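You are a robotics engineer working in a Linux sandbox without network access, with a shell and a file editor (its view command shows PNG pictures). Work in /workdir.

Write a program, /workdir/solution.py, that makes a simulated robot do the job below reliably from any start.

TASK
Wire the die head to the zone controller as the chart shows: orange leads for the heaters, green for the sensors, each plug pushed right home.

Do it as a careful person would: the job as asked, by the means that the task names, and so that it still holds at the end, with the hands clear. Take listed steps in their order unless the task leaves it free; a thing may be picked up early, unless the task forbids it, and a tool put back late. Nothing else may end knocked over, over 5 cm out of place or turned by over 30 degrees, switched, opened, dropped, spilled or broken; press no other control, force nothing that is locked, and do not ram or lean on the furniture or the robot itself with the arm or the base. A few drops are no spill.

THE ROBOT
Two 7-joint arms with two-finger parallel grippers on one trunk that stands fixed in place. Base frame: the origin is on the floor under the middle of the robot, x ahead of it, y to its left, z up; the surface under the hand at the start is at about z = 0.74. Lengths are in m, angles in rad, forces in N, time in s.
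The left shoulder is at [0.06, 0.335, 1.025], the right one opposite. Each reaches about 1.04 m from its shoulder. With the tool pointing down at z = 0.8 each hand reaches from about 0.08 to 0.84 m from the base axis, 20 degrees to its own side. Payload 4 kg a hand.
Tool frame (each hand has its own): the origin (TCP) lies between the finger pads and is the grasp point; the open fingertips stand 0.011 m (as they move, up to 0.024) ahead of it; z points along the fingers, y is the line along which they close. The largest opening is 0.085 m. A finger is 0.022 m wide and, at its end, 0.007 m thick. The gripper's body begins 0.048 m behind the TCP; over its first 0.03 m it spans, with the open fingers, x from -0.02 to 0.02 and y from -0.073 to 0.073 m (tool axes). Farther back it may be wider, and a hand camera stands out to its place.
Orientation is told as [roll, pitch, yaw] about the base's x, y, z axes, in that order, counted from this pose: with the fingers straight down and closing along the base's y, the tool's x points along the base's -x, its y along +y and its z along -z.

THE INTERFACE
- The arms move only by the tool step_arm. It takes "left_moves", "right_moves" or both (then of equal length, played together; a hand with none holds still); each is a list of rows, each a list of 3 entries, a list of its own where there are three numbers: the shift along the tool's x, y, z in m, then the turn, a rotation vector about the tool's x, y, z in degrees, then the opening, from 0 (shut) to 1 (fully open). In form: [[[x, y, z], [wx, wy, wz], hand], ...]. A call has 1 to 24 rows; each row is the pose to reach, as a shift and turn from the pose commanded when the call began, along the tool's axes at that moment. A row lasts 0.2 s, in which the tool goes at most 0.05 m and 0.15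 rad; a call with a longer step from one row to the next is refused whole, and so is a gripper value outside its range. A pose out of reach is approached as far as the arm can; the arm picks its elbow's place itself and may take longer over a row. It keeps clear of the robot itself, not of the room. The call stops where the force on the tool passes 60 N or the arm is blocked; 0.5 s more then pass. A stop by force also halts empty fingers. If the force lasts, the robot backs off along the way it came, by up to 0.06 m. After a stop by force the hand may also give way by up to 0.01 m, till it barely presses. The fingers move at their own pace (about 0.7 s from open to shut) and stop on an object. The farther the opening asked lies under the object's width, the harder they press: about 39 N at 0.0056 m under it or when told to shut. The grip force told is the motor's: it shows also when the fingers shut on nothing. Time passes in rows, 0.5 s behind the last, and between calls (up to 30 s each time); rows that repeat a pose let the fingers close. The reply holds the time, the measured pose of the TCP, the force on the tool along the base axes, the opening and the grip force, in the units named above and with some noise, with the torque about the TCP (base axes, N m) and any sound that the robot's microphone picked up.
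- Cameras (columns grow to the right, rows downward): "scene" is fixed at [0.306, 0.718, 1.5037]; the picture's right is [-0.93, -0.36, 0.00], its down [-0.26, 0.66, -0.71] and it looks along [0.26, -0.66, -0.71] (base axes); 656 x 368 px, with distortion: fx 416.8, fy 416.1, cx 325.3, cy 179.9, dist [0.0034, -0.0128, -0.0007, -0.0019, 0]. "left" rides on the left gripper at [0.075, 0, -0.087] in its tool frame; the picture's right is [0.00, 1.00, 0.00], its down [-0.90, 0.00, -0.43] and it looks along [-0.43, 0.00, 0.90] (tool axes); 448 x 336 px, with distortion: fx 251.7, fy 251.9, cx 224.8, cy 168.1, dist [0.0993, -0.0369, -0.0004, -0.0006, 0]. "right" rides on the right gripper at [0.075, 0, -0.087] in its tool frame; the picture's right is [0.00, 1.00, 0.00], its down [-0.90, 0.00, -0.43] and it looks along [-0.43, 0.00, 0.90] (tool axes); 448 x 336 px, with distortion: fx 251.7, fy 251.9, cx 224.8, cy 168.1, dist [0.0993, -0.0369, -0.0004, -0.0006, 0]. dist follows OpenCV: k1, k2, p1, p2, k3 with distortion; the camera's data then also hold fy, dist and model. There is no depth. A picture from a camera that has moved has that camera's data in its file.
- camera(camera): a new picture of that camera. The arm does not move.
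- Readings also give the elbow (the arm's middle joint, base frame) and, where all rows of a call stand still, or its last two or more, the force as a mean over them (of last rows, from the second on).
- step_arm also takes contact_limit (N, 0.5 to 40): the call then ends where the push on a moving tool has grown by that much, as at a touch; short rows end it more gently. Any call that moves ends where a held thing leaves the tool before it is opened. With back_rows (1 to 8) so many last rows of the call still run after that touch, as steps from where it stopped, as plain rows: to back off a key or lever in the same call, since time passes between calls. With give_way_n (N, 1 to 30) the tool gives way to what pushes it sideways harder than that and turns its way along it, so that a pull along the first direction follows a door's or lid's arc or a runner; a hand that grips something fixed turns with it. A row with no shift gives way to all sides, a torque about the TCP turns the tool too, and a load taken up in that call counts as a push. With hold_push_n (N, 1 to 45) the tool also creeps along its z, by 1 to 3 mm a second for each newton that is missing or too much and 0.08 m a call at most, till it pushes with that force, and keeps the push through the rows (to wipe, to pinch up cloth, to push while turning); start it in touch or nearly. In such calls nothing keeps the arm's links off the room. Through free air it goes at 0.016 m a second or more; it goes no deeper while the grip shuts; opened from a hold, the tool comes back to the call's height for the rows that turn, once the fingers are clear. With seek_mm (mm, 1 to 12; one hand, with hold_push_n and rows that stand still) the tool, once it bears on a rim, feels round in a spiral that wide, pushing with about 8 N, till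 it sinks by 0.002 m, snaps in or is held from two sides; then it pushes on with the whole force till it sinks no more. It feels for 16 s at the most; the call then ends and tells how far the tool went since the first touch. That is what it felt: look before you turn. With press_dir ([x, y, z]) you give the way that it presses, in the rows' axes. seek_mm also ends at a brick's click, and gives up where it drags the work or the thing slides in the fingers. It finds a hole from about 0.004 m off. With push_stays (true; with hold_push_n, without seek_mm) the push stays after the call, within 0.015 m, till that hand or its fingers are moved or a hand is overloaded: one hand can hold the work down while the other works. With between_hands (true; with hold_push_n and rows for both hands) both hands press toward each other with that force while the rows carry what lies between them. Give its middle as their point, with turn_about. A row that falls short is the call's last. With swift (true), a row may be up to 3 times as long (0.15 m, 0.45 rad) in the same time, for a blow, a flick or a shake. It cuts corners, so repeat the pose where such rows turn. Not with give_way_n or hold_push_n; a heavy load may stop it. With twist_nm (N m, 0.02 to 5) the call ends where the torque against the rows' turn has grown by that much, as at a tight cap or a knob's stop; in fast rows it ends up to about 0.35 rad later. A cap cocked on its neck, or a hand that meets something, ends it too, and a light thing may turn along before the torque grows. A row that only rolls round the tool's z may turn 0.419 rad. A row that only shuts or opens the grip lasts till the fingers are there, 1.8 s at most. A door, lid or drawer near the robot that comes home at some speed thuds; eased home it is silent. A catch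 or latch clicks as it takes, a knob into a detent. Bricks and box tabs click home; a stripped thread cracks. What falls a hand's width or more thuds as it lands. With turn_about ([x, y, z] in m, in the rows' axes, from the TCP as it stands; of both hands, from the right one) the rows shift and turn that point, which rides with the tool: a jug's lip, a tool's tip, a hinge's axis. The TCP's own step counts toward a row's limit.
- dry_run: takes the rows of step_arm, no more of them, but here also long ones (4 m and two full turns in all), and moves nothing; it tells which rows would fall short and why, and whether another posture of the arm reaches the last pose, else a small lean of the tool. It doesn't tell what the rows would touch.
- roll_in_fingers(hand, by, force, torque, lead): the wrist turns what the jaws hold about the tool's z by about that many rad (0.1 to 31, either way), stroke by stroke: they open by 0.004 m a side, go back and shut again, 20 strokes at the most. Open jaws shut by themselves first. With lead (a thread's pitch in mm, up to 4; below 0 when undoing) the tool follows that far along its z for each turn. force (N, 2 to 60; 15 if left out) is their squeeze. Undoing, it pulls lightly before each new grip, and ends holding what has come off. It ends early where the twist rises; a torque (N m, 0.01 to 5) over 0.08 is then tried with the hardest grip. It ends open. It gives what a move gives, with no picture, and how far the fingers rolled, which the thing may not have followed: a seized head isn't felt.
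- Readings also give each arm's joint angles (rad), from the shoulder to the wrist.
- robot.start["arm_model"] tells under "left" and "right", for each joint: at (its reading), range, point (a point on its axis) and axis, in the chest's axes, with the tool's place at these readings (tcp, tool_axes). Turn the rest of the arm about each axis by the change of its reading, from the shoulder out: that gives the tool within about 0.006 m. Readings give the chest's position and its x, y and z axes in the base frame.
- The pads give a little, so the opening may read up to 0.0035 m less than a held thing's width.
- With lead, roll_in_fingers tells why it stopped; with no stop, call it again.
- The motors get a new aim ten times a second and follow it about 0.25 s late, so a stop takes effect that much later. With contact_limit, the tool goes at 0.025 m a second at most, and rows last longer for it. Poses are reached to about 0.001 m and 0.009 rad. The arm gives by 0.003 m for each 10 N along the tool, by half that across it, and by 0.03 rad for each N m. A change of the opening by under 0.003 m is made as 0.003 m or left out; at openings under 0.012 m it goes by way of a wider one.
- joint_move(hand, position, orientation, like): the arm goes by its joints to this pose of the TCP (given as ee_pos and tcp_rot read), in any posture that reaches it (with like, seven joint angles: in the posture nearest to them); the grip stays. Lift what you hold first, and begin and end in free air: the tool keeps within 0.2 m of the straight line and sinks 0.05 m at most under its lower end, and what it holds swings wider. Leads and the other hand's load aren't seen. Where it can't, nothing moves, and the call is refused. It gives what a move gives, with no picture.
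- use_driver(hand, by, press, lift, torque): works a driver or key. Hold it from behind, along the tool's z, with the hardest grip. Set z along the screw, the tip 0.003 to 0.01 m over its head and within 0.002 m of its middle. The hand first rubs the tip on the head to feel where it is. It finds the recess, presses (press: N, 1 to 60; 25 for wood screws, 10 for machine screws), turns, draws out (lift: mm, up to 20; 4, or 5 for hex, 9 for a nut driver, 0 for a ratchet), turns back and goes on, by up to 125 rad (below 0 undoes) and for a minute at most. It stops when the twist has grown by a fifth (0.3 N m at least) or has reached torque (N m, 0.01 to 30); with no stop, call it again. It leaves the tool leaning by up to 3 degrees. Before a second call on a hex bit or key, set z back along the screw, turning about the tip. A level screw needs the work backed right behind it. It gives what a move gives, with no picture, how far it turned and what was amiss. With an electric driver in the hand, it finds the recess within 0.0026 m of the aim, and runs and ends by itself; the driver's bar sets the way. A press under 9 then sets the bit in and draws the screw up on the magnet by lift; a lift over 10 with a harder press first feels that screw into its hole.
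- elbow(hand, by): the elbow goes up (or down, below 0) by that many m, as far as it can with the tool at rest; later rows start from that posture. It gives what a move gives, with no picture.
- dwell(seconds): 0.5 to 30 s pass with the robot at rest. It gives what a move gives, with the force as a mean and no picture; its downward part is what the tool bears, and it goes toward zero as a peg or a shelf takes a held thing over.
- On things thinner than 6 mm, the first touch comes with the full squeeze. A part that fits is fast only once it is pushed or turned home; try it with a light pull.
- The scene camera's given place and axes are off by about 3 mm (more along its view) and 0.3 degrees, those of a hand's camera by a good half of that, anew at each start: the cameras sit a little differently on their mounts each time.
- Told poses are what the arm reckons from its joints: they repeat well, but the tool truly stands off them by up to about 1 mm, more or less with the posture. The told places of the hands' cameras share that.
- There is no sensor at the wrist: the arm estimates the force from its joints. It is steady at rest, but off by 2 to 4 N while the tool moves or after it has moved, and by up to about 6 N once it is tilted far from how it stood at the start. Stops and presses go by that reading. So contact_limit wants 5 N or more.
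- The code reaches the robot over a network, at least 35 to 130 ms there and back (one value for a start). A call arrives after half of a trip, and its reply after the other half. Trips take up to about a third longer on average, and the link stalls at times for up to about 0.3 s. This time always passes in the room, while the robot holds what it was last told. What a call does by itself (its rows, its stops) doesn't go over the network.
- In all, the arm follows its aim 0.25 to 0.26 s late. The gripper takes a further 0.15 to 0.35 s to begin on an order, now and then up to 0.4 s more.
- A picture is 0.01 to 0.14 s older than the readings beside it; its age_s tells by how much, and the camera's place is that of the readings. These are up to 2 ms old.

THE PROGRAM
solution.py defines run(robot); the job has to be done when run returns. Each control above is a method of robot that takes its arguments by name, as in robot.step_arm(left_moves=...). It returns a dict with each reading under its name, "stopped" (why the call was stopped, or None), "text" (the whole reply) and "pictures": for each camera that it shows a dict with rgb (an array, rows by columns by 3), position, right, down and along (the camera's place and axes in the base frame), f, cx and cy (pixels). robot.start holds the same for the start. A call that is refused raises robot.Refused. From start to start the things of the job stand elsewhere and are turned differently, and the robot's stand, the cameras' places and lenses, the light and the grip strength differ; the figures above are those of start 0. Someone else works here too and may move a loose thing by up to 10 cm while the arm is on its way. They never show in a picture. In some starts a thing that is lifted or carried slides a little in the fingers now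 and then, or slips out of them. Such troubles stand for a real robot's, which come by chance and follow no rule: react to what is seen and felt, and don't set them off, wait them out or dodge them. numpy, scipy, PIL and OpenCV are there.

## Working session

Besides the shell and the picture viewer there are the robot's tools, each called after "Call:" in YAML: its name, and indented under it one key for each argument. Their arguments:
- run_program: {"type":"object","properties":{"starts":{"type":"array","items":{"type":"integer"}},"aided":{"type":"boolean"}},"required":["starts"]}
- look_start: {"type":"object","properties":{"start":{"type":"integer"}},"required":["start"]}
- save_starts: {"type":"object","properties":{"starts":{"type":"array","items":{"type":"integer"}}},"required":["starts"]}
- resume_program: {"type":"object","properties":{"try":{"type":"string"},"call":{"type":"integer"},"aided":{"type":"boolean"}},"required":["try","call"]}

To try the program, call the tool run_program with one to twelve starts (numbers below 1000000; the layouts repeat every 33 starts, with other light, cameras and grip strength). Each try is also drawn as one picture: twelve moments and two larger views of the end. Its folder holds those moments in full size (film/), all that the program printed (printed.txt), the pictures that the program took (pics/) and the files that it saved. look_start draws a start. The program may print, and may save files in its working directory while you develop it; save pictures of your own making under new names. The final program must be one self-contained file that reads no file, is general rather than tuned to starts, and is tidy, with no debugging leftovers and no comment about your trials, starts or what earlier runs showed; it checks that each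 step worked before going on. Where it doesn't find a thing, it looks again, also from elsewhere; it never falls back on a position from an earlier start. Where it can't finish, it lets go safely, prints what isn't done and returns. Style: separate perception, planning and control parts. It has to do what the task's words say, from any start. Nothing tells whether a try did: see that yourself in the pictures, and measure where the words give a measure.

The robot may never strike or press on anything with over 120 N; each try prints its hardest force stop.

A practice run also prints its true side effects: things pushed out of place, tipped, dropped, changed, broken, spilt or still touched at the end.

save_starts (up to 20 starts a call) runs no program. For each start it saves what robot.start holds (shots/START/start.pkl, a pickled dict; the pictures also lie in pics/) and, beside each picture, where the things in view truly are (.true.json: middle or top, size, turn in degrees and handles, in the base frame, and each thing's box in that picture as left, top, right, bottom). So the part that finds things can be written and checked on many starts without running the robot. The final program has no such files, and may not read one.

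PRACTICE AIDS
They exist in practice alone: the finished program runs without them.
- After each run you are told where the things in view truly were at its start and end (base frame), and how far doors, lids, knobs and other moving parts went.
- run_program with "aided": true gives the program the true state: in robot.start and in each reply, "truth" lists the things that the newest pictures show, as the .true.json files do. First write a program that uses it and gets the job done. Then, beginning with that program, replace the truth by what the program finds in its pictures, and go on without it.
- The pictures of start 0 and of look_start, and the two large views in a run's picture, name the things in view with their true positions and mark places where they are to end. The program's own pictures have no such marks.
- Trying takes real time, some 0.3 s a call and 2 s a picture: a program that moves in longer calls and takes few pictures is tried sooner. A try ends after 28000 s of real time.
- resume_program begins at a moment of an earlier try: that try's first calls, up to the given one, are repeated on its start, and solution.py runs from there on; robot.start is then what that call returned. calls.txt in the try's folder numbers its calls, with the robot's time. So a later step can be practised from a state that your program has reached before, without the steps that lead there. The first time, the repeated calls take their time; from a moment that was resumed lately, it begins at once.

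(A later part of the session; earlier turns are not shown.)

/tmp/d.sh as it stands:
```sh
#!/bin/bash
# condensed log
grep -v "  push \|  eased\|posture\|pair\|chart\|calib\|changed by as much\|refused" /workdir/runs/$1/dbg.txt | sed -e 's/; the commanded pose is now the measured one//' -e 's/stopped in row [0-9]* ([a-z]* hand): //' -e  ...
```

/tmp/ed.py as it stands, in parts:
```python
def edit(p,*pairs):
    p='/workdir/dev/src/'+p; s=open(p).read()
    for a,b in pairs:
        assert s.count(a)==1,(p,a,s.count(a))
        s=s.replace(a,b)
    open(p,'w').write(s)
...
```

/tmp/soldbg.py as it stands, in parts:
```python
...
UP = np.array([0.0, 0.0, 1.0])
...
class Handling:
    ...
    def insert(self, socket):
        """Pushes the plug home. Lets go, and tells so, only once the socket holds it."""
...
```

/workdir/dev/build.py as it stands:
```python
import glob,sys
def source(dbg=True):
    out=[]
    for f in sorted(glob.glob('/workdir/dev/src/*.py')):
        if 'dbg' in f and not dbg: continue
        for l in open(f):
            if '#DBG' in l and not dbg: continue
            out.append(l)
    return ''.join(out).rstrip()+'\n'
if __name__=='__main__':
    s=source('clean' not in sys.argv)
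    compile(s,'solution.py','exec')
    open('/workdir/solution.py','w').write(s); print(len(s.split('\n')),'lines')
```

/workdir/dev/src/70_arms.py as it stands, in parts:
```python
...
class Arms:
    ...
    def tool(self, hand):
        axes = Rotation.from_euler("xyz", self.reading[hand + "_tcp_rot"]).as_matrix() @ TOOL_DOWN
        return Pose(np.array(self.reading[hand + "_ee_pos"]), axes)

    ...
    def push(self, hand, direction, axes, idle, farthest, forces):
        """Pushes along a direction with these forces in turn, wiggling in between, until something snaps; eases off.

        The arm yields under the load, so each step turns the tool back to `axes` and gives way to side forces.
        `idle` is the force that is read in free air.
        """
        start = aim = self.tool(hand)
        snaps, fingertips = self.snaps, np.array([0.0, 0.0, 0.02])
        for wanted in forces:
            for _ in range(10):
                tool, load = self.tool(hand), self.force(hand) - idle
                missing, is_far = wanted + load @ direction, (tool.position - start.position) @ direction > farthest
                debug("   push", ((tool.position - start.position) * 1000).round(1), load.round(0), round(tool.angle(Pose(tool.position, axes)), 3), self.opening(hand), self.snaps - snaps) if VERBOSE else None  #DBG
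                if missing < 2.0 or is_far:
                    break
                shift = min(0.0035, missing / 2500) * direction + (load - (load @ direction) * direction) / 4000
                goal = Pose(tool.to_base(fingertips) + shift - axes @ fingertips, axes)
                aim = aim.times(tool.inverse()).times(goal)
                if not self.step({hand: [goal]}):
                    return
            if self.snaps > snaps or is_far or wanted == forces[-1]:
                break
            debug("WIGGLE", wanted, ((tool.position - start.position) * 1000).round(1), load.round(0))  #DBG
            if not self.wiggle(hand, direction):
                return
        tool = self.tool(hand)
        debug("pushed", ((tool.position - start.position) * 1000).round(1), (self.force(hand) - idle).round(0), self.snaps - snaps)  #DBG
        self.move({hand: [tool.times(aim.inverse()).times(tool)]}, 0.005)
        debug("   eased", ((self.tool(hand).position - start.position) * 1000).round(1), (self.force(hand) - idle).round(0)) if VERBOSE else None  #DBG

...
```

```bash
cd /workdir; cat dev/src/60_plan.py
```

```text
# ----------------------------------------------------------------------------------------------------------------------
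# Planning
# ----------------------------------------------------------------------------------------------------------------------

LEANS = np.radians([12.0, 22.0, 33.0])
MOST_TILT = np.radians(15.0)
SPARE_OPENING = 0.014
THUMB_OPENING = 0.011
EASY_SPAN, WIDEST_SPAN = 0.8 * CORD_LENGTH, 0.87 * CORD_LENGTH
SHIFT_COST, MOST_PREPARING_COST = 1.8, 3.4
PULL_TURNS, PULL_LENGTHS = (-1.4, -1.0, -0.6, -0.3, 0.0, 0.3, 0.6, 1.0, 1.4), (0.07, 0.11, 0.15, 0.2)
# Where the fingers may come down, ahead of and beside the place where they are to shut.
ENTRIES = ([(ahead, 0.0) for ahead in (0.0, -0.015, 0.02, -0.03, 0.035, -0.045, -0.06, -0.08, -0.1)]
           + list(itertools.product((0.0, -0.03, -0.06), (-0.025, 0.025, -0.045, 0.045))))


@dataclass(eq=False)
class Grip:
    """A way to take hold of a plug or its cord.

    The tool comes down at `entry` from its pose, slides in under any cords that hang there, and shuts on `width`.
    """
    tool: Pose
    entry: np.ndarray
    width: float
    risk: float

    @property
    def cost(self):
        return np.interp(self.risk, (0.0, 0.35, 0.5, 1.2, 2.0, 100.0), (0.0, 0.7, 2.2, 3.6, 6.5, 200.0))

    def cost_to(self, hand, end):
        """The cost of taking hold this way and going to `end`, with any cord that has got between the fingers."""
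        return self.cost + 5 * max(0.0, self.risk - 0.5) * self.tool.distance(end) + strain(hand, self.tool, end)

    @property
    def is_on_cord(self):
        return bool(self.width == CORD_WIDTH)

    def way_in(self):
        entry = self.tool.shifted(self.entry)
        return [entry.backed(0.09), entry.backed(0.02), entry, self.tool.shifted(self.entry[2] * UP), self.tool]

    def way_out(self):
        entry = self.tool.shifted(self.entry * (1, 1, 0) + 0.005 * UP)
        return [self.tool.shifted(0.005 * UP), entry, entry.backed(0.04)]


@dataclass(eq=False)
class Move:
    """A hand takes a plug into `socket` or, with none, to a better place on the table. The tool lets go at `end`."""
    plug: Plug
    hand: str
    grip: Grip
    end: Pose
    socket: Socket
    cost: float


def pinch_pose(place, yaw, lean, width, floor):
    """The tool pose that has this place between the pads, with the fingertips just clear of the floor."""
    axes = tool_axes(yaw, lean)
    ahead = fingertip_depth(width) - (place[2] - floor - 0.0012 - 0.011 * abs(np.sin(lean))) / np.cos(lean)
    return Pose(place - ahead * axes[:, 2], axes)


def body_pinch(kind, pose, lean, yaw=0.0):
    """The tool pose that holds a plug just behind its middle, so that the fingers stay clear of the panel."""
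    width, height = kind.size(pose.roll)
    place = pose.to_base([-0.004, 0.0, 0.0])
    return pinch_pose(place, pose.yaw + yaw, lean + pose.pitch * np.cos(yaw), width, place[2] - height / 2)


def corrected_pinch(grip, pose, seen):
    """The grip's tool pose for a plug that is `seen` a little off its pose.

    The tool follows a rolled plug as far as the table lets it, so that the plug sits straighter in the fingers.
    """
    tilt = 0.0 if is_on_edge(seen) or is_pitched(seen) else np.clip(seen.roll, -MOST_TILT, MOST_TILT)
    level = Pose(np.r_[pose.position[:2], seen.position[2]], turned(pose.yaw))
    tool = carried(grip.tool, level, Pose(seen.position, turned(seen.yaw, roll=tilt)))
    return tool.backed((grip.width / 2 + 0.012) * abs(np.tan(tilt)))


def thumb_pose(socket, way_out, lean):
    """The tool pose in which the fingertips, astride the boot, touch the back of a plug in this socket."""
    axes = tool_axes(socket.pose.yaw, lean)
    back = socket.plug_pose(way_out).to_base([-socket.kind.half_length, 0.0, -0.002])
    return Pose(back - axes @ (-0.011, 0.0, fingertip_depth(THUMB_OPENING)), axes)


def strain(hand, *tools):
    """The cost of reaching these tool poses in turn: small in the middle of the arm's range, very large beyond it."""
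    cost = 0.0
    for tool, yaw in zip(tools, np.abs(np.unwrap([wrapped(tool.yaw + np.pi) for tool in tools]))):
        stretch = np.linalg.norm(tool.backed(0.31).position - SHOULDER[hand])
        cost += (0.3 * stretch + 2 * max(0.0, stretch - 0.66) + 200 * max(0.0, stretch - 0.725)
                 + tool.lean * (0.3 + 20 * max(0.0, 0.49 - stretch)) + 0.1 * yaw + 10 * max(0.0, yaw - 2.2))
    return cost


def carried(tool, pose, goal):
    """Where the tool is once it has carried what it holds from `pose` to `goal`."""
    return goal.times(pose.inverse()).times(tool)


class Surroundings:
    """What a hand has to mind near one plug: the boxes, the other plugs and the other cords.

    `coming` gives a weight to each socket whose cord may be hung up before this plug's turn.
    """

    def __init__(self, bench, plug, coming=None):
        self.table_z, self.coming = bench.table_z, coming or {}
        self.solids, self.is_pinned = bench.solids(), bench.is_pinned(plug)
        others = [other for other in bench.loose_plugs() if other is not plug]
        alike, unlike = [np.concatenate([bench.cords[kind], *[other.cord for other in others if other.kind is kind]])
                         for kind in (plug.kind, plug.kind.other)]
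        self.cords = np.concatenate([alike[cKDTree(plug.cord[:26]).query(alike)[0] > 0.009], unlike])
        self.cords_from_above = cKDTree(self.cords[:, :2])
        # Just behind a seated plug, its cord can't give way.
        roots = [self.cords[np.linalg.norm(self.cords - other.pose.position, axis=1) < 0.055]
                 for other in bench.plugs if other.socket]
        self.plugs = np.concatenate([np.zeros((0, 3)), *[root[root[:, 2] > self.table_z + 0.03] for root in roots],
                                     *[other.surface() for other in others]])

    def risk(self, tool, opening, cords):
        """0 where the hand has room, 1 where it meets a cord, more where it meets a plug or a box."""
        return (np.clip((0.006 - gripper_gap(tool, opening, cords)) / 0.006, 0.0, 1.0)
                + 2 * np.clip((0.003 - gripper_gap(tool, opening, self.plugs)) / 0.004, 0.0, 1.0)
                + 100 * (gripper_gap(tool, opening, self.solids) < 0.004))

    def drag(self, start, end):
        """How far shut fingers that go along the table between these places would drag a cord that hangs there."""
        way = (end - start)[:2]
        along, across, _ = Pose(start, turned(np.arctan2(way[1], way[0]))).to_local(self.cords).T
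        heights = self.cords[:, 2] - self.table_z
        met = np.sort(along[(along > 0.005) & (heights > 0.008) & (np.abs(across) < 0.012 + 0.3 * heights)])
        return max(0.0, np.linalg.norm(way) + 0.02 - met[4]) if len(met) > 4 else 0.0

    def crossings(self, start, end):
        """How many cords lie across the straight way between these places."""
        way = np.linspace(start[:2], end[:2], int(np.linalg.norm(end - start) / 0.004))[6:]
        return ndimage.label(self.cords_from_above.query(way)[0] < 0.006)[1]

    def best_grip(self, tool, width, height):
        """The least risky way in to this tool pose, round a thing of this width and height."""
        opening, grips = width + SPARE_OPENING, []
        if gripper_gap(tool, opening, self.solids) < 0.004:
            return Grip(tool, np.zeros(3), width, 100.0)
        low = self.cords[self.cords[:, 2] < self.table_z + height + 0.002]
        for ahead, beside in ENTRIES:
            slide = np.hypot(ahead, beside)
            risk = 5 * slide + 0.1 * (beside != 0)
            if risk < min((grip.risk for grip in grips), default=np.inf):
                entry = turned(tool.yaw + np.pi) @ (ahead, beside, height + 0.003 if beside else 0.005)
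                on_the_way = max(self.risk(tool.shifted(share * entry), opening, low) for share in (0.0, 0.5))
                risk += self.risk(tool.shifted(entry), opening, self.cords) + (1 + 15 * slide) * on_the_way
                grips.append(Grip(tool, entry, width, risk))
        return min(grips, key=lambda grip: grip.risk)


def body_grips(plug, surroundings, yaw=0.0):
    grips = [surroundings.best_grip(body_pinch(plug.kind, plug.pose, lean, yaw), *plug.kind.size(plug.pose.roll))
             for lean in LEANS]
    return [replace(grip, risk=grip.risk + surroundings.is_pinned) for grip in grips]


def pin_grips(plug, surroundings):
    """Grips on the pins, which may stand clear where another plug touches the body."""
    kind, pose = plug.kind, plug.pose
    if is_rolled(pose) or is_pitched(pose):
        return []
    place, width = pose.to_base([kind.half_length + kind.pin_length, 0.0, 0.0]), 2 * (kind.pins[-1] + kind.pin_radius)
    tools = [pinch_pose(place, pose.yaw + turn, lean, width, surroundings.table_z)
             for turn, lean in ((0.0, 0.0), (np.pi, 0.0), (np.pi, LEANS[0]))]
    grips = [surroundings.best_grip(tool, width, kind.half_height + kind.pin_radius) for tool in tools]
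    return [replace(grip, risk=grip.risk + surroundings.is_pinned + 0.3) for grip in grips]


def cord_grips(plug, surroundings):
    """Grips on the cord behind a plug, the best first, each with the cord's pose and its length from the plug."""
    grips = []
    for index in range(2, min(len(plug.cord) - 2, 24), 3):
        place, way = plug.cord[index], plug.cord[index - 2] - plug.cord[index + 2]
        yaw = np.arctan2(way[1], way[0])
        length = plug.kind.tail_length + np.linalg.norm(np.diff(plug.cord[:index + 1], axis=0), axis=1).sum()
        floor = max(surroundings.table_z - 0.001, place[2] - 0.02)
        for turn, lean in itertools.product((0.0, np.pi), (0.05, LEANS[1])):
            tool = pinch_pose(place, yaw + turn, lean, CORD_WIDTH, floor)
            grip = surroundings.best_grip(tool, CORD_WIDTH, place[2] - floor + CORD_WIDTH / 2)
            if grip.risk < 100:
                grips.append((grip, Pose(np.r_[place[:2], floor], turned(yaw)), length))
    return sorted(grips, key=lambda entry: entry[0].cost + 3 * entry[2])


def ferry_strain(kind, pose, socket):
    """The least strain with which one hand takes a plug from this pose to the socket."""
    flat = Pose(pose.position, turned(pose.yaw))
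    tools = [body_pinch(kind, flat, lean) for lean in LEANS]
    return min(strain(hand, tool, carried(tool, flat, socket.plug_pose())) for hand in HANDS for tool in tools)


def lead_openings(bench, lead, socket):
    """The ways to begin a lead that is to join this socket to its partner.

    Each is a plug, its socket, the strain of taking it there, and the further cost for the whole lead. The first
    plug should not drag its partner along, nor cross it, since the twisted cord would lift the partner.
    """
    openings = []
    for (plug, other), goal in itertools.product(itertools.permutations(lead), (socket, socket.partner)):
        side = np.sign(bench.across(plug.pose) - bench.across(other.pose))
        crossing = np.clip(1.0 - side * (bench.across(goal.pose) - bench.across(other.pose)) / 0.05, 0.0, 1.0)
        ends_twisted = side * (bench.across(goal.pose) - bench.across(goal.partner.pose)) < 0
        drag = max(0.0, goal.plug_pose().distance(other.pose) - EASY_SPAN)
        ways = plug.pose.distance(goal.pose) ** 2 + other.pose.distance(goal.partner.pose) ** 2
        cost = 4.5 * crossing + 0.4 * ends_twisted + 15 * drag + 2 * ways
        openings.append((plug, goal, min(ferry_strain(plug.kind, plug.pose, goal), 2.5),
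                         cost + min(ferry_strain(plug.kind, other.pose, goal.partner), 2.5)))
    return openings


@functools.cache
def hanging_cord(socket):
    """The line along which the cord will hang from this socket to its partner, and down to the table in between."""
    first, second = (end.plug_pose().to_base([-end.kind.tail_length, 0.0, 0.0]) for end in (socket, socket.partner))
    half_span, along = (first - second) / 2, np.sin(np.linspace(-np.pi / 2, np.pi / 2, 61))[:, None]
    bulge = np.sqrt(max(0.0, (0.444 * CORD_LENGTH) ** 2 - half_span @ half_span)) * socket.pose.axes[:, 0]
    return second + (1 + along) * half_span - (1 - along ** 2) ** 0.85 * (bulge + 0.9 * SOCKET_HEIGHT * UP)


def cover(pose, socket):
    """About 1 where the cord of this socket will hang in the way of a hand at this pose; more where it hangs low."""
    cord = hanging_cord(socket)
    nearness = np.clip((0.05 - np.linalg.norm((cord - pose.position)[:, :2], axis=1)) / 0.025, 0.0, 1.0)
    return np.max(nearness * (0.7 + 0.7 * (socket.pose.position[2] - cord[:, 2]) / SOCKET_HEIGHT))


def hindrance(plug, lead):
    """From 0 to 1, how much another lead that lies on the table is in the way of a hand at this plug."""
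    points = np.concatenate([part for other in lead for part in (other.cord, other.surface())])
    opening = plug.kind.size(plug.pose.roll)[0] + SPARE_OPENING
    return np.clip((0.004 - gripper_gap(body_pinch(plug.kind, plug.pose, LEANS[0]), opening, points)) / 0.006, 0.0, 1.0)


def is_in_loop(pose, lead):
    """Tells whether a pose lies on a lead or within its loop, from where that lead would sweep a plug along."""
    outline = cv2.convexHull(np.concatenate([plug.cord[:, :2] for plug in lead]).astype(np.float32))
    return cv2.pointPolygonTest(outline, pose.position[:2], True) > -0.012


def blocks_partner(plug):
    """Tells whether the two loose plugs of a lead lie so close that a hand has room at neither."""
    return not plug.partner.socket and min(hindrance(plug, [plug.partner]), hindrance(plug.partner, [plug])) > 0.5


def lasting_trouble(bench, plug):
    """What it costs to get at a plug between cords and plugs, unless that gets easier once others have gone."""
    def trouble(one):
        costs = [min(grip.cost, 3.0) for grip in body_grips(one, Surroundings(bench, one)) if grip.risk < 100]
        return min(costs, default=0.0)

    others = [other for other in bench.loose_plugs() if other not in (plug, plug.partner)]
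    if plug.failed_grips or others and hindrance(plug, others) > 0.0:
        return 0.0
    is_behind_partner = hindrance(plug, [plug.partner]) > 0.0
    return min(trouble(plug), trouble(plug.partner)) if is_behind_partner else trouble(plug)


def next_connections(bench):
    """The plugs that may go in next, each with its socket and a cost.

    A begun lead is finished first. The others get their sockets and their order so that the plugs have short ways,
    a lead that is in the way of another goes before it, and few finished cords come to hang over those that are left.
    A plug that is hard to get at is not put off for that, since it would only get harder.
    """
    paired, leads = [plug for plug in bench.loose_plugs() if plug.partner], bench.loose_leads()
    sockets = bench.sockets[:SOCKET_COUNT]
    free = [socket for socket in sockets if not socket.plug and not socket.partner.plug]
    openings = {(lead, socket): lead_openings(bench, lead, socket)
                for lead, socket in itertools.product(leads, free) if lead[0].kind is socket.kind}
    covers = {(plug, socket): cover(plug.pose, socket) for plug, socket in itertools.product(paired, sockets)}
    hindrances = {(lead, other): sum(hindrance(plug, other) for plug in lead)
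                  + any(plug.times_shifted and is_in_loop(plug.pose, lead) for plug in other)
                  for lead, other in itertools.permutations(leads, 2)}
    troubles = {plug: lasting_trouble(bench, plug) for lead in leads for plug in lead}

    @functools.cache
    def totals(leads_left, sockets_left):
        """For each lead and socket that may come next, the least cost of all that is left."""
        costs = {}
        for (lead, socket), ways in openings.items():
            if lead in leads_left and socket in sockets_left:
                over = [sum(covers[plug, taken] for taken in sockets if taken not in sockets_left) for plug in lead]
                costs[lead, socket] = (min(first + further for _, _, first, further in ways)
                                       + sum(0.5 * count + 0.4 * count ** 2 for count in over)
                                       + 1.5 * sum(hindrances[lead, other] for other in leads_left - {lead})
                                       + min(totals(leads_left - {lead}, sockets_left - {socket}).values(), default=0))
        return costs

    begun = [plug for plug in paired if plug.partner.socket]
    connections = [(plug, plug.partner.socket.partner, -7.5) for plug in begun]
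    costs = totals(frozenset(leads), frozenset(free))
    for (lead, socket), total in costs.items():
        least = min(further for *_, further in openings[lead, socket])
        cost = 3 * (total - min(costs.values())) + 1.5 * sum(covers[plug, socket] for plug in begun)
        for plug, goal, _, further in openings[lead, socket]:
            is_in_the_way = any(hindrance(other, [plug]) > 0.5 for other in begun)
            order_cost = 0.3 * cost - 6.5 if is_in_the_way else cost + 0.2 * troubles[plug.partner] - troubles[plug]
            connections.append((plug, goal, further - least + order_cost))
    return connections


def place_cost(bench, plug, socket, surroundings, pose):
    """How awkward it would be to take a plug on from this pose to its socket."""
    span = pose.distance(plug.partner.pose)
    is_twisted = ((bench.across(pose) - bench.across(plug.partner.pose))
                  * (bench.across(socket.pose) - bench.across(socket.partner.pose)) < 0)
    tool = body_pinch(plug.kind, pose, LEANS[0])
    return (2 * pose.distance(plug.pose) + ferry_strain(plug.kind, pose, socket) + 0.3 * is_twisted
            + 6 * max(0.0, span - EASY_SPAN) + 100 * (span > WIDEST_SPAN)
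            + min(surroundings.risk(tool, 2 * plug.kind.half_width + 0.03, surroundings.cords), 3.0)
            + sum(weight * cover(pose, other) for other, weight in surroundings.coming.items())
            + 0.4 * surroundings.crossings(plug.pose.position, pose.position)
            + 0.6 * sum(is_in_loop(pose, lead) for lead in bench.loose_leads() if plug not in lead))


def tangling(bench, plug, surroundings, pose):
    """The cost of the plugs and cords over which a plug draws its own cord while it is lifted to this pose."""
    fan = np.float32([plug.pose.position, pose.position, plug.cord[:20][-1]])[:, :2].copy()
    swept = sum(np.clip(1.0 + cv2.pointPolygonTest(fan, other.pose.position[:2], True) / 0.02, 0.0, 1.0)
                for other in bench.loose_plugs() if other is not plug)
    return (swept + 0.8 * surroundings.crossings(plug.pose.position, pose.position)
            + 6 * max(0.0, pose.distance(plug.pose) - 0.2))


def pulling_moves(bench, plug, socket, surroundings):
    """Moves that draw an awkwardly lying plug along the table by its cord."""
    moves = []
    for grip, cord, length in cord_grips(plug, surroundings)[:10]:
        pulls = []
        for turn, distance in itertools.product(PULL_TURNS, PULL_LENGTHS):
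            way = heading(cord.yaw + turn)
            goal = Pose(np.r_[(cord.position - distance * way)[:2], bench.table_z + 0.004], turned(cord.yaw + turn))
            end = carried(grip.tool, cord, goal)
            if (bench.middle.to_local(goal.position)[0] > -0.32
                    and gripper_gap(end, FULL_OPENING / 2, surroundings.solids) > 0.01
                    and goal.distance(plug.partner.pose) + length < WIDEST_SPAN + 0.04):
                pose = lying_pose(plug.kind, goal.position + length * way, goal.yaw, bench.table_z)
                cost = 0.3 * abs(turn) + 16 * surroundings.drag(grip.way_out()[1].position, end.position)
                pulls.append((cost + place_cost(bench, plug, socket, surroundings, pose), end))
        for hand in HANDS if pulls else ():
            cost, end = min(((cost + grip.cost_to(hand, end), end) for cost, end in pulls), key=lambda way: way[0])
            moves.append(Move(plug, hand, grip, end, None, cost + 0.4 + 3 * length))
    return moves


def relaying_moves(bench, plug, socket, surroundings):
    """Moves that lift an awkwardly lying plug to a better place. One that stands on edge is tipped over there."""
    grid = itertools.product(np.arange(-0.25, -0.1, 0.035), np.arange(-0.45, 0.46, 0.03))
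    poses = [lying_pose(plug.kind, bench.middle.to_base([x, y, 0.0]), bench.middle.yaw, bench.table_z) for x, y in grid]
    least_way = 0.04 + 0.05 * min(plug.times_shifted, 2)
    places = [(place_cost(bench, plug, socket, surroundings, pose) + tangling(bench, plug, surroundings, pose), pose)
              for pose in poses if pose.distance(plug.pose) > least_way]
    places = sorted(places, key=lambda place: place[0])[:20]
    held = Pose(plug.pose.position, turned(plug.pose.yaw, plug.pose.pitch))
    way_down = -np.sign(plug.pose.roll) if abs(plug.pose.roll) < 1.4 else (-1) ** plug.times_shifted
    roll, rise = (0.78 * way_down, 0.02) if is_on_edge(plug.pose) else (0.0, 0.0)
    moves = []
    for grip in body_grips(plug, surroundings) + body_grips(plug, surroundings, np.pi) + pin_grips(plug, surroundings):
        ends = [(cost + 0.3 * abs(yaw),
                 carried(grip.tool, held, Pose(pose.position + rise * UP, turned(pose.yaw + yaw, roll=roll))))
                for (cost, pose), yaw in itertools.product(places, (0.0, -1.2, 1.2))]
        for hand in HANDS if grip.risk < 100 else ():
            cost, end = min(((cost + grip.cost_to(hand, end), end) for cost, end in ends), key=lambda way: way[0])
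            moves.append(Move(plug, hand, grip, end, None, cost))
    return moves


def connecting_moves(plug, socket, surroundings):
    held = Pose(plug.pose.position, turned(plug.pose.yaw, plug.pose.pitch))
    moves = []
    for grip, hand in itertools.product([] if is_on_edge(plug.pose) else body_grips(plug, surroundings), HANDS):
        end = carried(grip.tool, held, socket.plug_pose())
        moves.append(Move(plug, hand, grip, end, socket, grip.cost_to(hand, end)))
    return moves


def preparing_moves(bench, move, connections):
    """Safe shifts of the plugs that would be hard to get at once this move has hung up its cord."""
    pair = move.socket, move.socket.partner
    moves = []
    for plug in bench.loose_plugs():
        if plug is move.plug or not plug.partner or not plug.is_seen or plug.failed_grips or plug.times_shifted > 1:
            continue
        if plug is move.plug.partner:
            socket, surroundings = move.socket.partner, Surroundings(bench, plug)
            is_at_stake = min(grip.risk for grip in body_grips(plug, surroundings)) > 0.3
        else:
            socket = next((goal for other, goal, _ in connections if other is plug and goal not in pair), None)
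            later = [other for other in bench.sockets[:SOCKET_COUNT]
                     if not other.plug and socket not in (other, other.partner)]
            surroundings = Surroundings(bench, plug, {**dict.fromkeys(later, 0.4), move.socket: 3.0})
            is_at_stake = socket and (cover(plug.pose, move.socket) > 0.55 or blocks_partner(plug))
        for shifts in (pulling_moves, relaying_moves) if is_at_stake else ():
            moves += shifts(bench, plug, socket, surroundings)
    return [move for move in moves if move.grip.risk < 0.35 and move.cost < MOST_PREPARING_COST]


def plan_moves(bench):
    """The sensible next moves, the most promising first."""
    connections, moves = sorted(next_connections(bench), key=lambda connection: connection[2]), []
    for plug, socket, order_cost in connections:
        if len(moves) > 12 and order_cost + 0.3 > min(move.cost for move in moves):
            break
        surroundings = Surroundings(bench, plug)
        options = connecting_moves(plug, socket, surroundings)
        if plug.failed_grips or min((move.cost for move in options), default=np.inf) > SHIFT_COST:
            options += relaying_moves(bench, plug, socket, surroundings)
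            if plug.failed_grips or not options or not is_on_edge(plug.pose):
                options += pulling_moves(bench, plug, socket, surroundings)
        for move in options:
            alike = sum(0.8 + 0.5 * (np.linalg.norm(failed.entry - move.grip.entry) < 0.01)
                        for failed in plug.failed_grips if failed.tool.distance(move.grip.tool) < 0.02)
            move.cost += order_cost + alike + 0.2 * len(plug.failed_grips) + 3 * (not plug.is_seen)
            move.cost += 0.6 * alike if move.socket else 0.5 * min(plug.times_shifted, 2)
        moves += options
    moves = sorted((move for move in moves if move.cost < 20), key=lambda move: move.cost)
    if moves and moves[0].socket:
        return sorted(preparing_moves(bench, moves[0], connections), key=lambda move: move.cost)[:6] + moves
    return moves


def easiest_push(socket):
    """The hand and the lean with which a plug in this socket is most easily pushed."""
    return min(itertools.product(HANDS, LEANS), key=lambda way: strain(way[0], thumb_pose(socket, 0.0, way[1])))


def lifted(bench, tool):
    """The pose above this one at which a plug is carried, in front of the boxes."""
    too_far = max(0.0, bench.middle.to_local(tool.position)[0] + 0.06)
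    return tool.shifted((bench.table_z + 0.115 - tool.position[2]) * UP - too_far * bench.middle.axes[:, 0])


def route(bench, move):
    """The tool poses by which a move takes what it holds to just short of its end."""
    way_out = move.grip.way_out()
    if move.grip.is_on_cord:
        return [*way_out[:2], move.end.shifted(0.012 * UP)]
    if move.socket:
        over_end = move.end.shifted(0.08 * UP - 0.035 * move.socket.pose.axes[:, 0])
        return [*way_out, lifted(bench, way_out[-1]), over_end]
    return [*way_out, lifted(bench, way_out[-1]), lifted(bench, move.end), move.end.shifted(0.02 * UP)]


def survey_stations(bench, stations):
    """For each camera place (x, y, z, lean) on the left, the tool poses of the two hands, mirrored about the middle."""
    return [{hand: [bench.middle.times(camera_at([x, SIDE[hand] * y, z], np.radians(lean)))] for hand in HANDS}
            for x, y, z, lean in stations]
```

```bash
cd /workdir; cat /tmp/ed.py; python3 - <<'E'
import sys; sys.path.insert(0,'/tmp')
from ed import *
edit('70_arms.py',
("""        The arm yields under the load, so each step turns the tool back to `axes` and gives way to side forces.
        `idle` is the force that is read in free air.
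""","""        The arm yields under the load, so each step turns the tool back to `axes`, makes up for the height that it has
        lost and gives way to side forces. `idle` is the force that is read in free air.
"""),
("""                shift = min(0.0035, missing / 2500) * direction + (load - (load @ direction) * direction) / 4000
""","""                shift = (min(0.0035, missing / 2500) * direction + (load - (load @ direction) * direction) / 4000
                         + max(0.0, start.position[2] - tool.position[2]) * UP)
"""))
E
sed -n 68,100p dev/src/70_arms.py; cat dev/src/01_dbg.py
```

```text
def edit(p,*pairs):
    p='/workdir/dev/src/'+p; s=open(p).read()
    for a,b in pairs:
        assert s.count(a)==1,(p,a,s.count(a))
        s=s.replace(a,b)
    open(p,'w').write(s)
def between(p,a,b,new):
    p='/workdir/dev/src/'+p; s=open(p).read(); assert s.count(a)==1,(a,s.count(a)); i=s.index(a); j=s.index(b,i) if b else len(s)
    open(p,'w').write(s[:i]+new+s[j:])
                   for stop in stops if self.tool(hand).distance(stop) > 0.001)

    def seek(self, hand, direction, spiral):
        """Presses lightly along a direction and feels round for a hole."""
        tool = self.tool(hand)
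        self.step({hand: [tool] * 8}, hold_push_n=12.0, seek_mm=spiral, press_dir=(direction @ tool.axes).tolist())

    def push(self, hand, direction, axes, idle, farthest, forces):
        """Pushes along a direction with these forces in turn, wiggling in between, until something snaps; eases off.

        The arm yields under the load, so each step turns the tool back to `axes`, makes up for the height that it has
        lost and gives way to side forces. `idle` is the force that is read in free air.
        """
        start = aim = self.tool(hand)
        snaps, fingertips = self.snaps, np.array([0.0, 0.0, 0.02])
        for wanted in forces:
            for _ in range(10):
                tool, load = self.tool(hand), self.force(hand) - idle
                missing, is_far = wanted + load @ direction, (tool.position - start.position) @ direction > farthest
                debug("   push", ((tool.position - start.position) * 1000).round(1), load.round(0), round(tool.angle(Pose(tool.position, axes)), 3), self.opening(hand), self.snaps - snaps) if VERBOSE else None  #DBG
                if missing < 2.0 or is_far:
                    break
                shift = (min(0.0035, missing / 2500) * direction + (load - (load @ direction) * direction) / 4000
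                         + max(0.0, start.position[2] - tool.position[2]) * UP)
                goal = Pose(tool.to_base(fingertips) + shift - axes @ fingertips, axes)
                aim = aim.times(tool.inverse()).times(goal)
                if not self.step({hand: [goal]}):
                    return
            if self.snaps > snaps or is_far or wanted == forces[-1]:
                break
            debug("WIGGLE", wanted, ((tool.position - start.position) * 1000).round(1), load.round(0))  #DBG
            if not self.wiggle(hand, direction):
                return
import pickle, time, os, traceback
np.set_printoptions(precision=4, suppress=True, linewidth=220)
VERBOSE = False
TEST_PUSH = ()
DBG = {"file": None, "log": [], "t": 0.0, "n": 0, "truth": [], "notes": []}
def debug(*a):
    if DBG["file"] == "off": return
    print("[%.0f #%d]" % (DBG["t"], DBG["n"]), *[round(float(x), 4) if isinstance(x, (float, np.floating)) else x for x in a], file=DBG["file"], flush=True)
def note(tag, data):
    DBG["notes"].append((DBG["n"], tag, pickle.dumps(plain(data))))
def plain(x):
    if isinstance(x, Pose): return ("pose", x.position, x.axes)
    if isinstance(x, Kind): return x.name
    if isinstance(x, (list, tuple)): return [plain(y) for y in x]
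    if isinstance(x, dict): return {k: plain(y) for k, y in x.items()}
    return x
class Spy:
    def __init__(s, robot):
        s.robot, s.start, s.Refused = robot, robot.start, robot.Refused
        DBG["file"] = open("dbg.txt", "w")
    def __getattr__(s, name):
        def call(**kw):
            r = getattr(s.robot, name)(**kw)
            DBG["n"] += 1
            DBG["t"] = r.get("t", DBG["t"])
            if name == "camera": DBG["truth"] = r.get("truth", [])
            e = {k: v for k, v in r.items() if k not in ("pictures", "truth")}
            if name == "camera": e["truth"] = r.get("truth", []); e["pictures"] = {c: {k: v for k, v in p.items() if k != "rgb"} for c, p in r["pictures"].items()}
            DBG["log"].append((DBG["n"], name, kw, e))
            if r.get("stopped") or r.get("heard"): debug("  ~", name, r.get("stopped"), r.get("heard"))
            return r
        return call
def dump():
    pickle.dump({"log": DBG["log"], "notes": DBG["notes"]}, open("log.pkl", "wb"))
def truth_of(kind, place):
    T = [t for t in DBG["truth"] if t["name"].endswith(kind.name + " plug")]
    return min(T, key=lambda t: np.linalg.norm(np.array(t["centre"]) - place)) if T else None
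def versus(kind, pose):
    t = truth_of(kind, pose.position)
    if t is None: return ""
    return "truth-est %s yaw %.0f tilt %s" % (np.round(pose.to_local(t["centre"]) * 1000, 1), np.degrees(wrapped(np.radians(t["yaw"] + 90) - pose.yaw)), t.get("tilt"))
```

```bash
cd /workdir; ls runs | tail -30; cat /tmp/th.py; cat /tmp/hp.py; cat /tmp/e.sh
```

```text
021_start79
021_start80
021_start81
021_start82
021_start83
022_start110
023_start20
023_start21
023_start22
023_start23
023_start24
023_start25
023_start26
023_start27
023_start28
023_start29
023_start30
023_start31
024_start107
024_start108
024_start114
024_start135
024_start139
024_start140
024_start143
024_start168
024_start176
024_start209
024_start242
024_start53
import glob,re
for d in sorted(glob.glob('/workdir/runs/02[0134]*/dbg.txt')):
    L=open(d).read().split('\n'); 
    for i,l in enumerate(L):
        if 'THUMB' in l and float(re.search(r'(?:head|controller) ([\d.]+)',l).group(1))>3:
            seq=[]; snap=0
            for m in L[i+1:i+8]:
                if 'WIGGLE' in m or 'pushed' in m: seq.append(re.search(r'\] (?:WIGGLE [\d.]+|pushed) \[([^\]]*)\]',m).group(1).split())
                if 'snap' in m and '~' in m: snap=1
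                if 'pushed' in m or '==' in m or 'THUMB' in m or 'inspect' in m: break
            print(d.split('/')[-2][1:].replace('start',''),l.split('THUMB ')[1][0],re.search(r'(?:head|controller) ([\d.]+)',l).group(1),'SNAP' if snap else 'no',' '.join('%s/%s'%(s[0],s[2]) for s in seq))
import sys,glob,re; sys.path.insert(0,'/workdir/dev')
from lib import *
import collections
G=collections.defaultdict(list)
for d in sorted(glob.glob('/workdir/runs/02[013]*/dbg.txt')):
    R=Run(d.split('/')[-2]); L=[l for l in open(d).read().split('\n') if '~' not in l]; kind=None
    for i,l in enumerate(L):
        if '== plug' in l: kind='H' if 'heater' in l else 'S'; hand='left' if ' left ' in l else 'right'; lean=re.search(r'lean (\d+)',l).group(1)
        if '] touch' in l and 'pushed' in L[i+1]:
            n0=int(re.search(r'#(\d+)',l).group(1)); n1=int(re.search(r'#(\d+)',L[i+1]).group(1)); snap=int(L[i+1].split()[-1])>0
            P=np.array([R.state[n][hand+'_ee_pos'] for n in range(n0,n1+1)]); F=np.array([R.state[n][hand+'_force'] for n in range(n0-1,n1+1)])
            t=np.array(re.search(r'touch \[([^\]]*)\]',l).group(1).split(),float)
            if t[0]<11: G[kind,lean,snap].append(((P[:,2].min()-P[0,2])*1000,(P[-1,2]-P[0,2])*1000,(P[-1,0]-P[0,0])*1000,t[0],t[2],F[-1,2]-F[0,2]))
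for k in sorted(G): print(k,len(G[k]),'lowest,endz,dx,short,zoff,Fz',np.mean(G[k],0).round(1),np.std(G[k],0).round(1))
#!/bin/bash
# only the unusual
/tmp/d.sh $1 | grep -v " held\|shut 0.0[12][0-9]*$\| aim 0.[01]\|pushed.* 1$\|touch \[ [0-9]\.\| in \[.* 1$" | sed -e 's/heater/H/;s/sensor/S/;s/== plug //;s/ lean / /;s/entry \[0. 0.\] //;s/risk 0.00 //'
```

```bash
cd /workdir; python3 dev/build.py; python3 -c "import solution; print('ok')"; cp -r dev/src dev/src_025; wc -l solution.py
```

```text
2099 lines
ok
2098 solution.py
```

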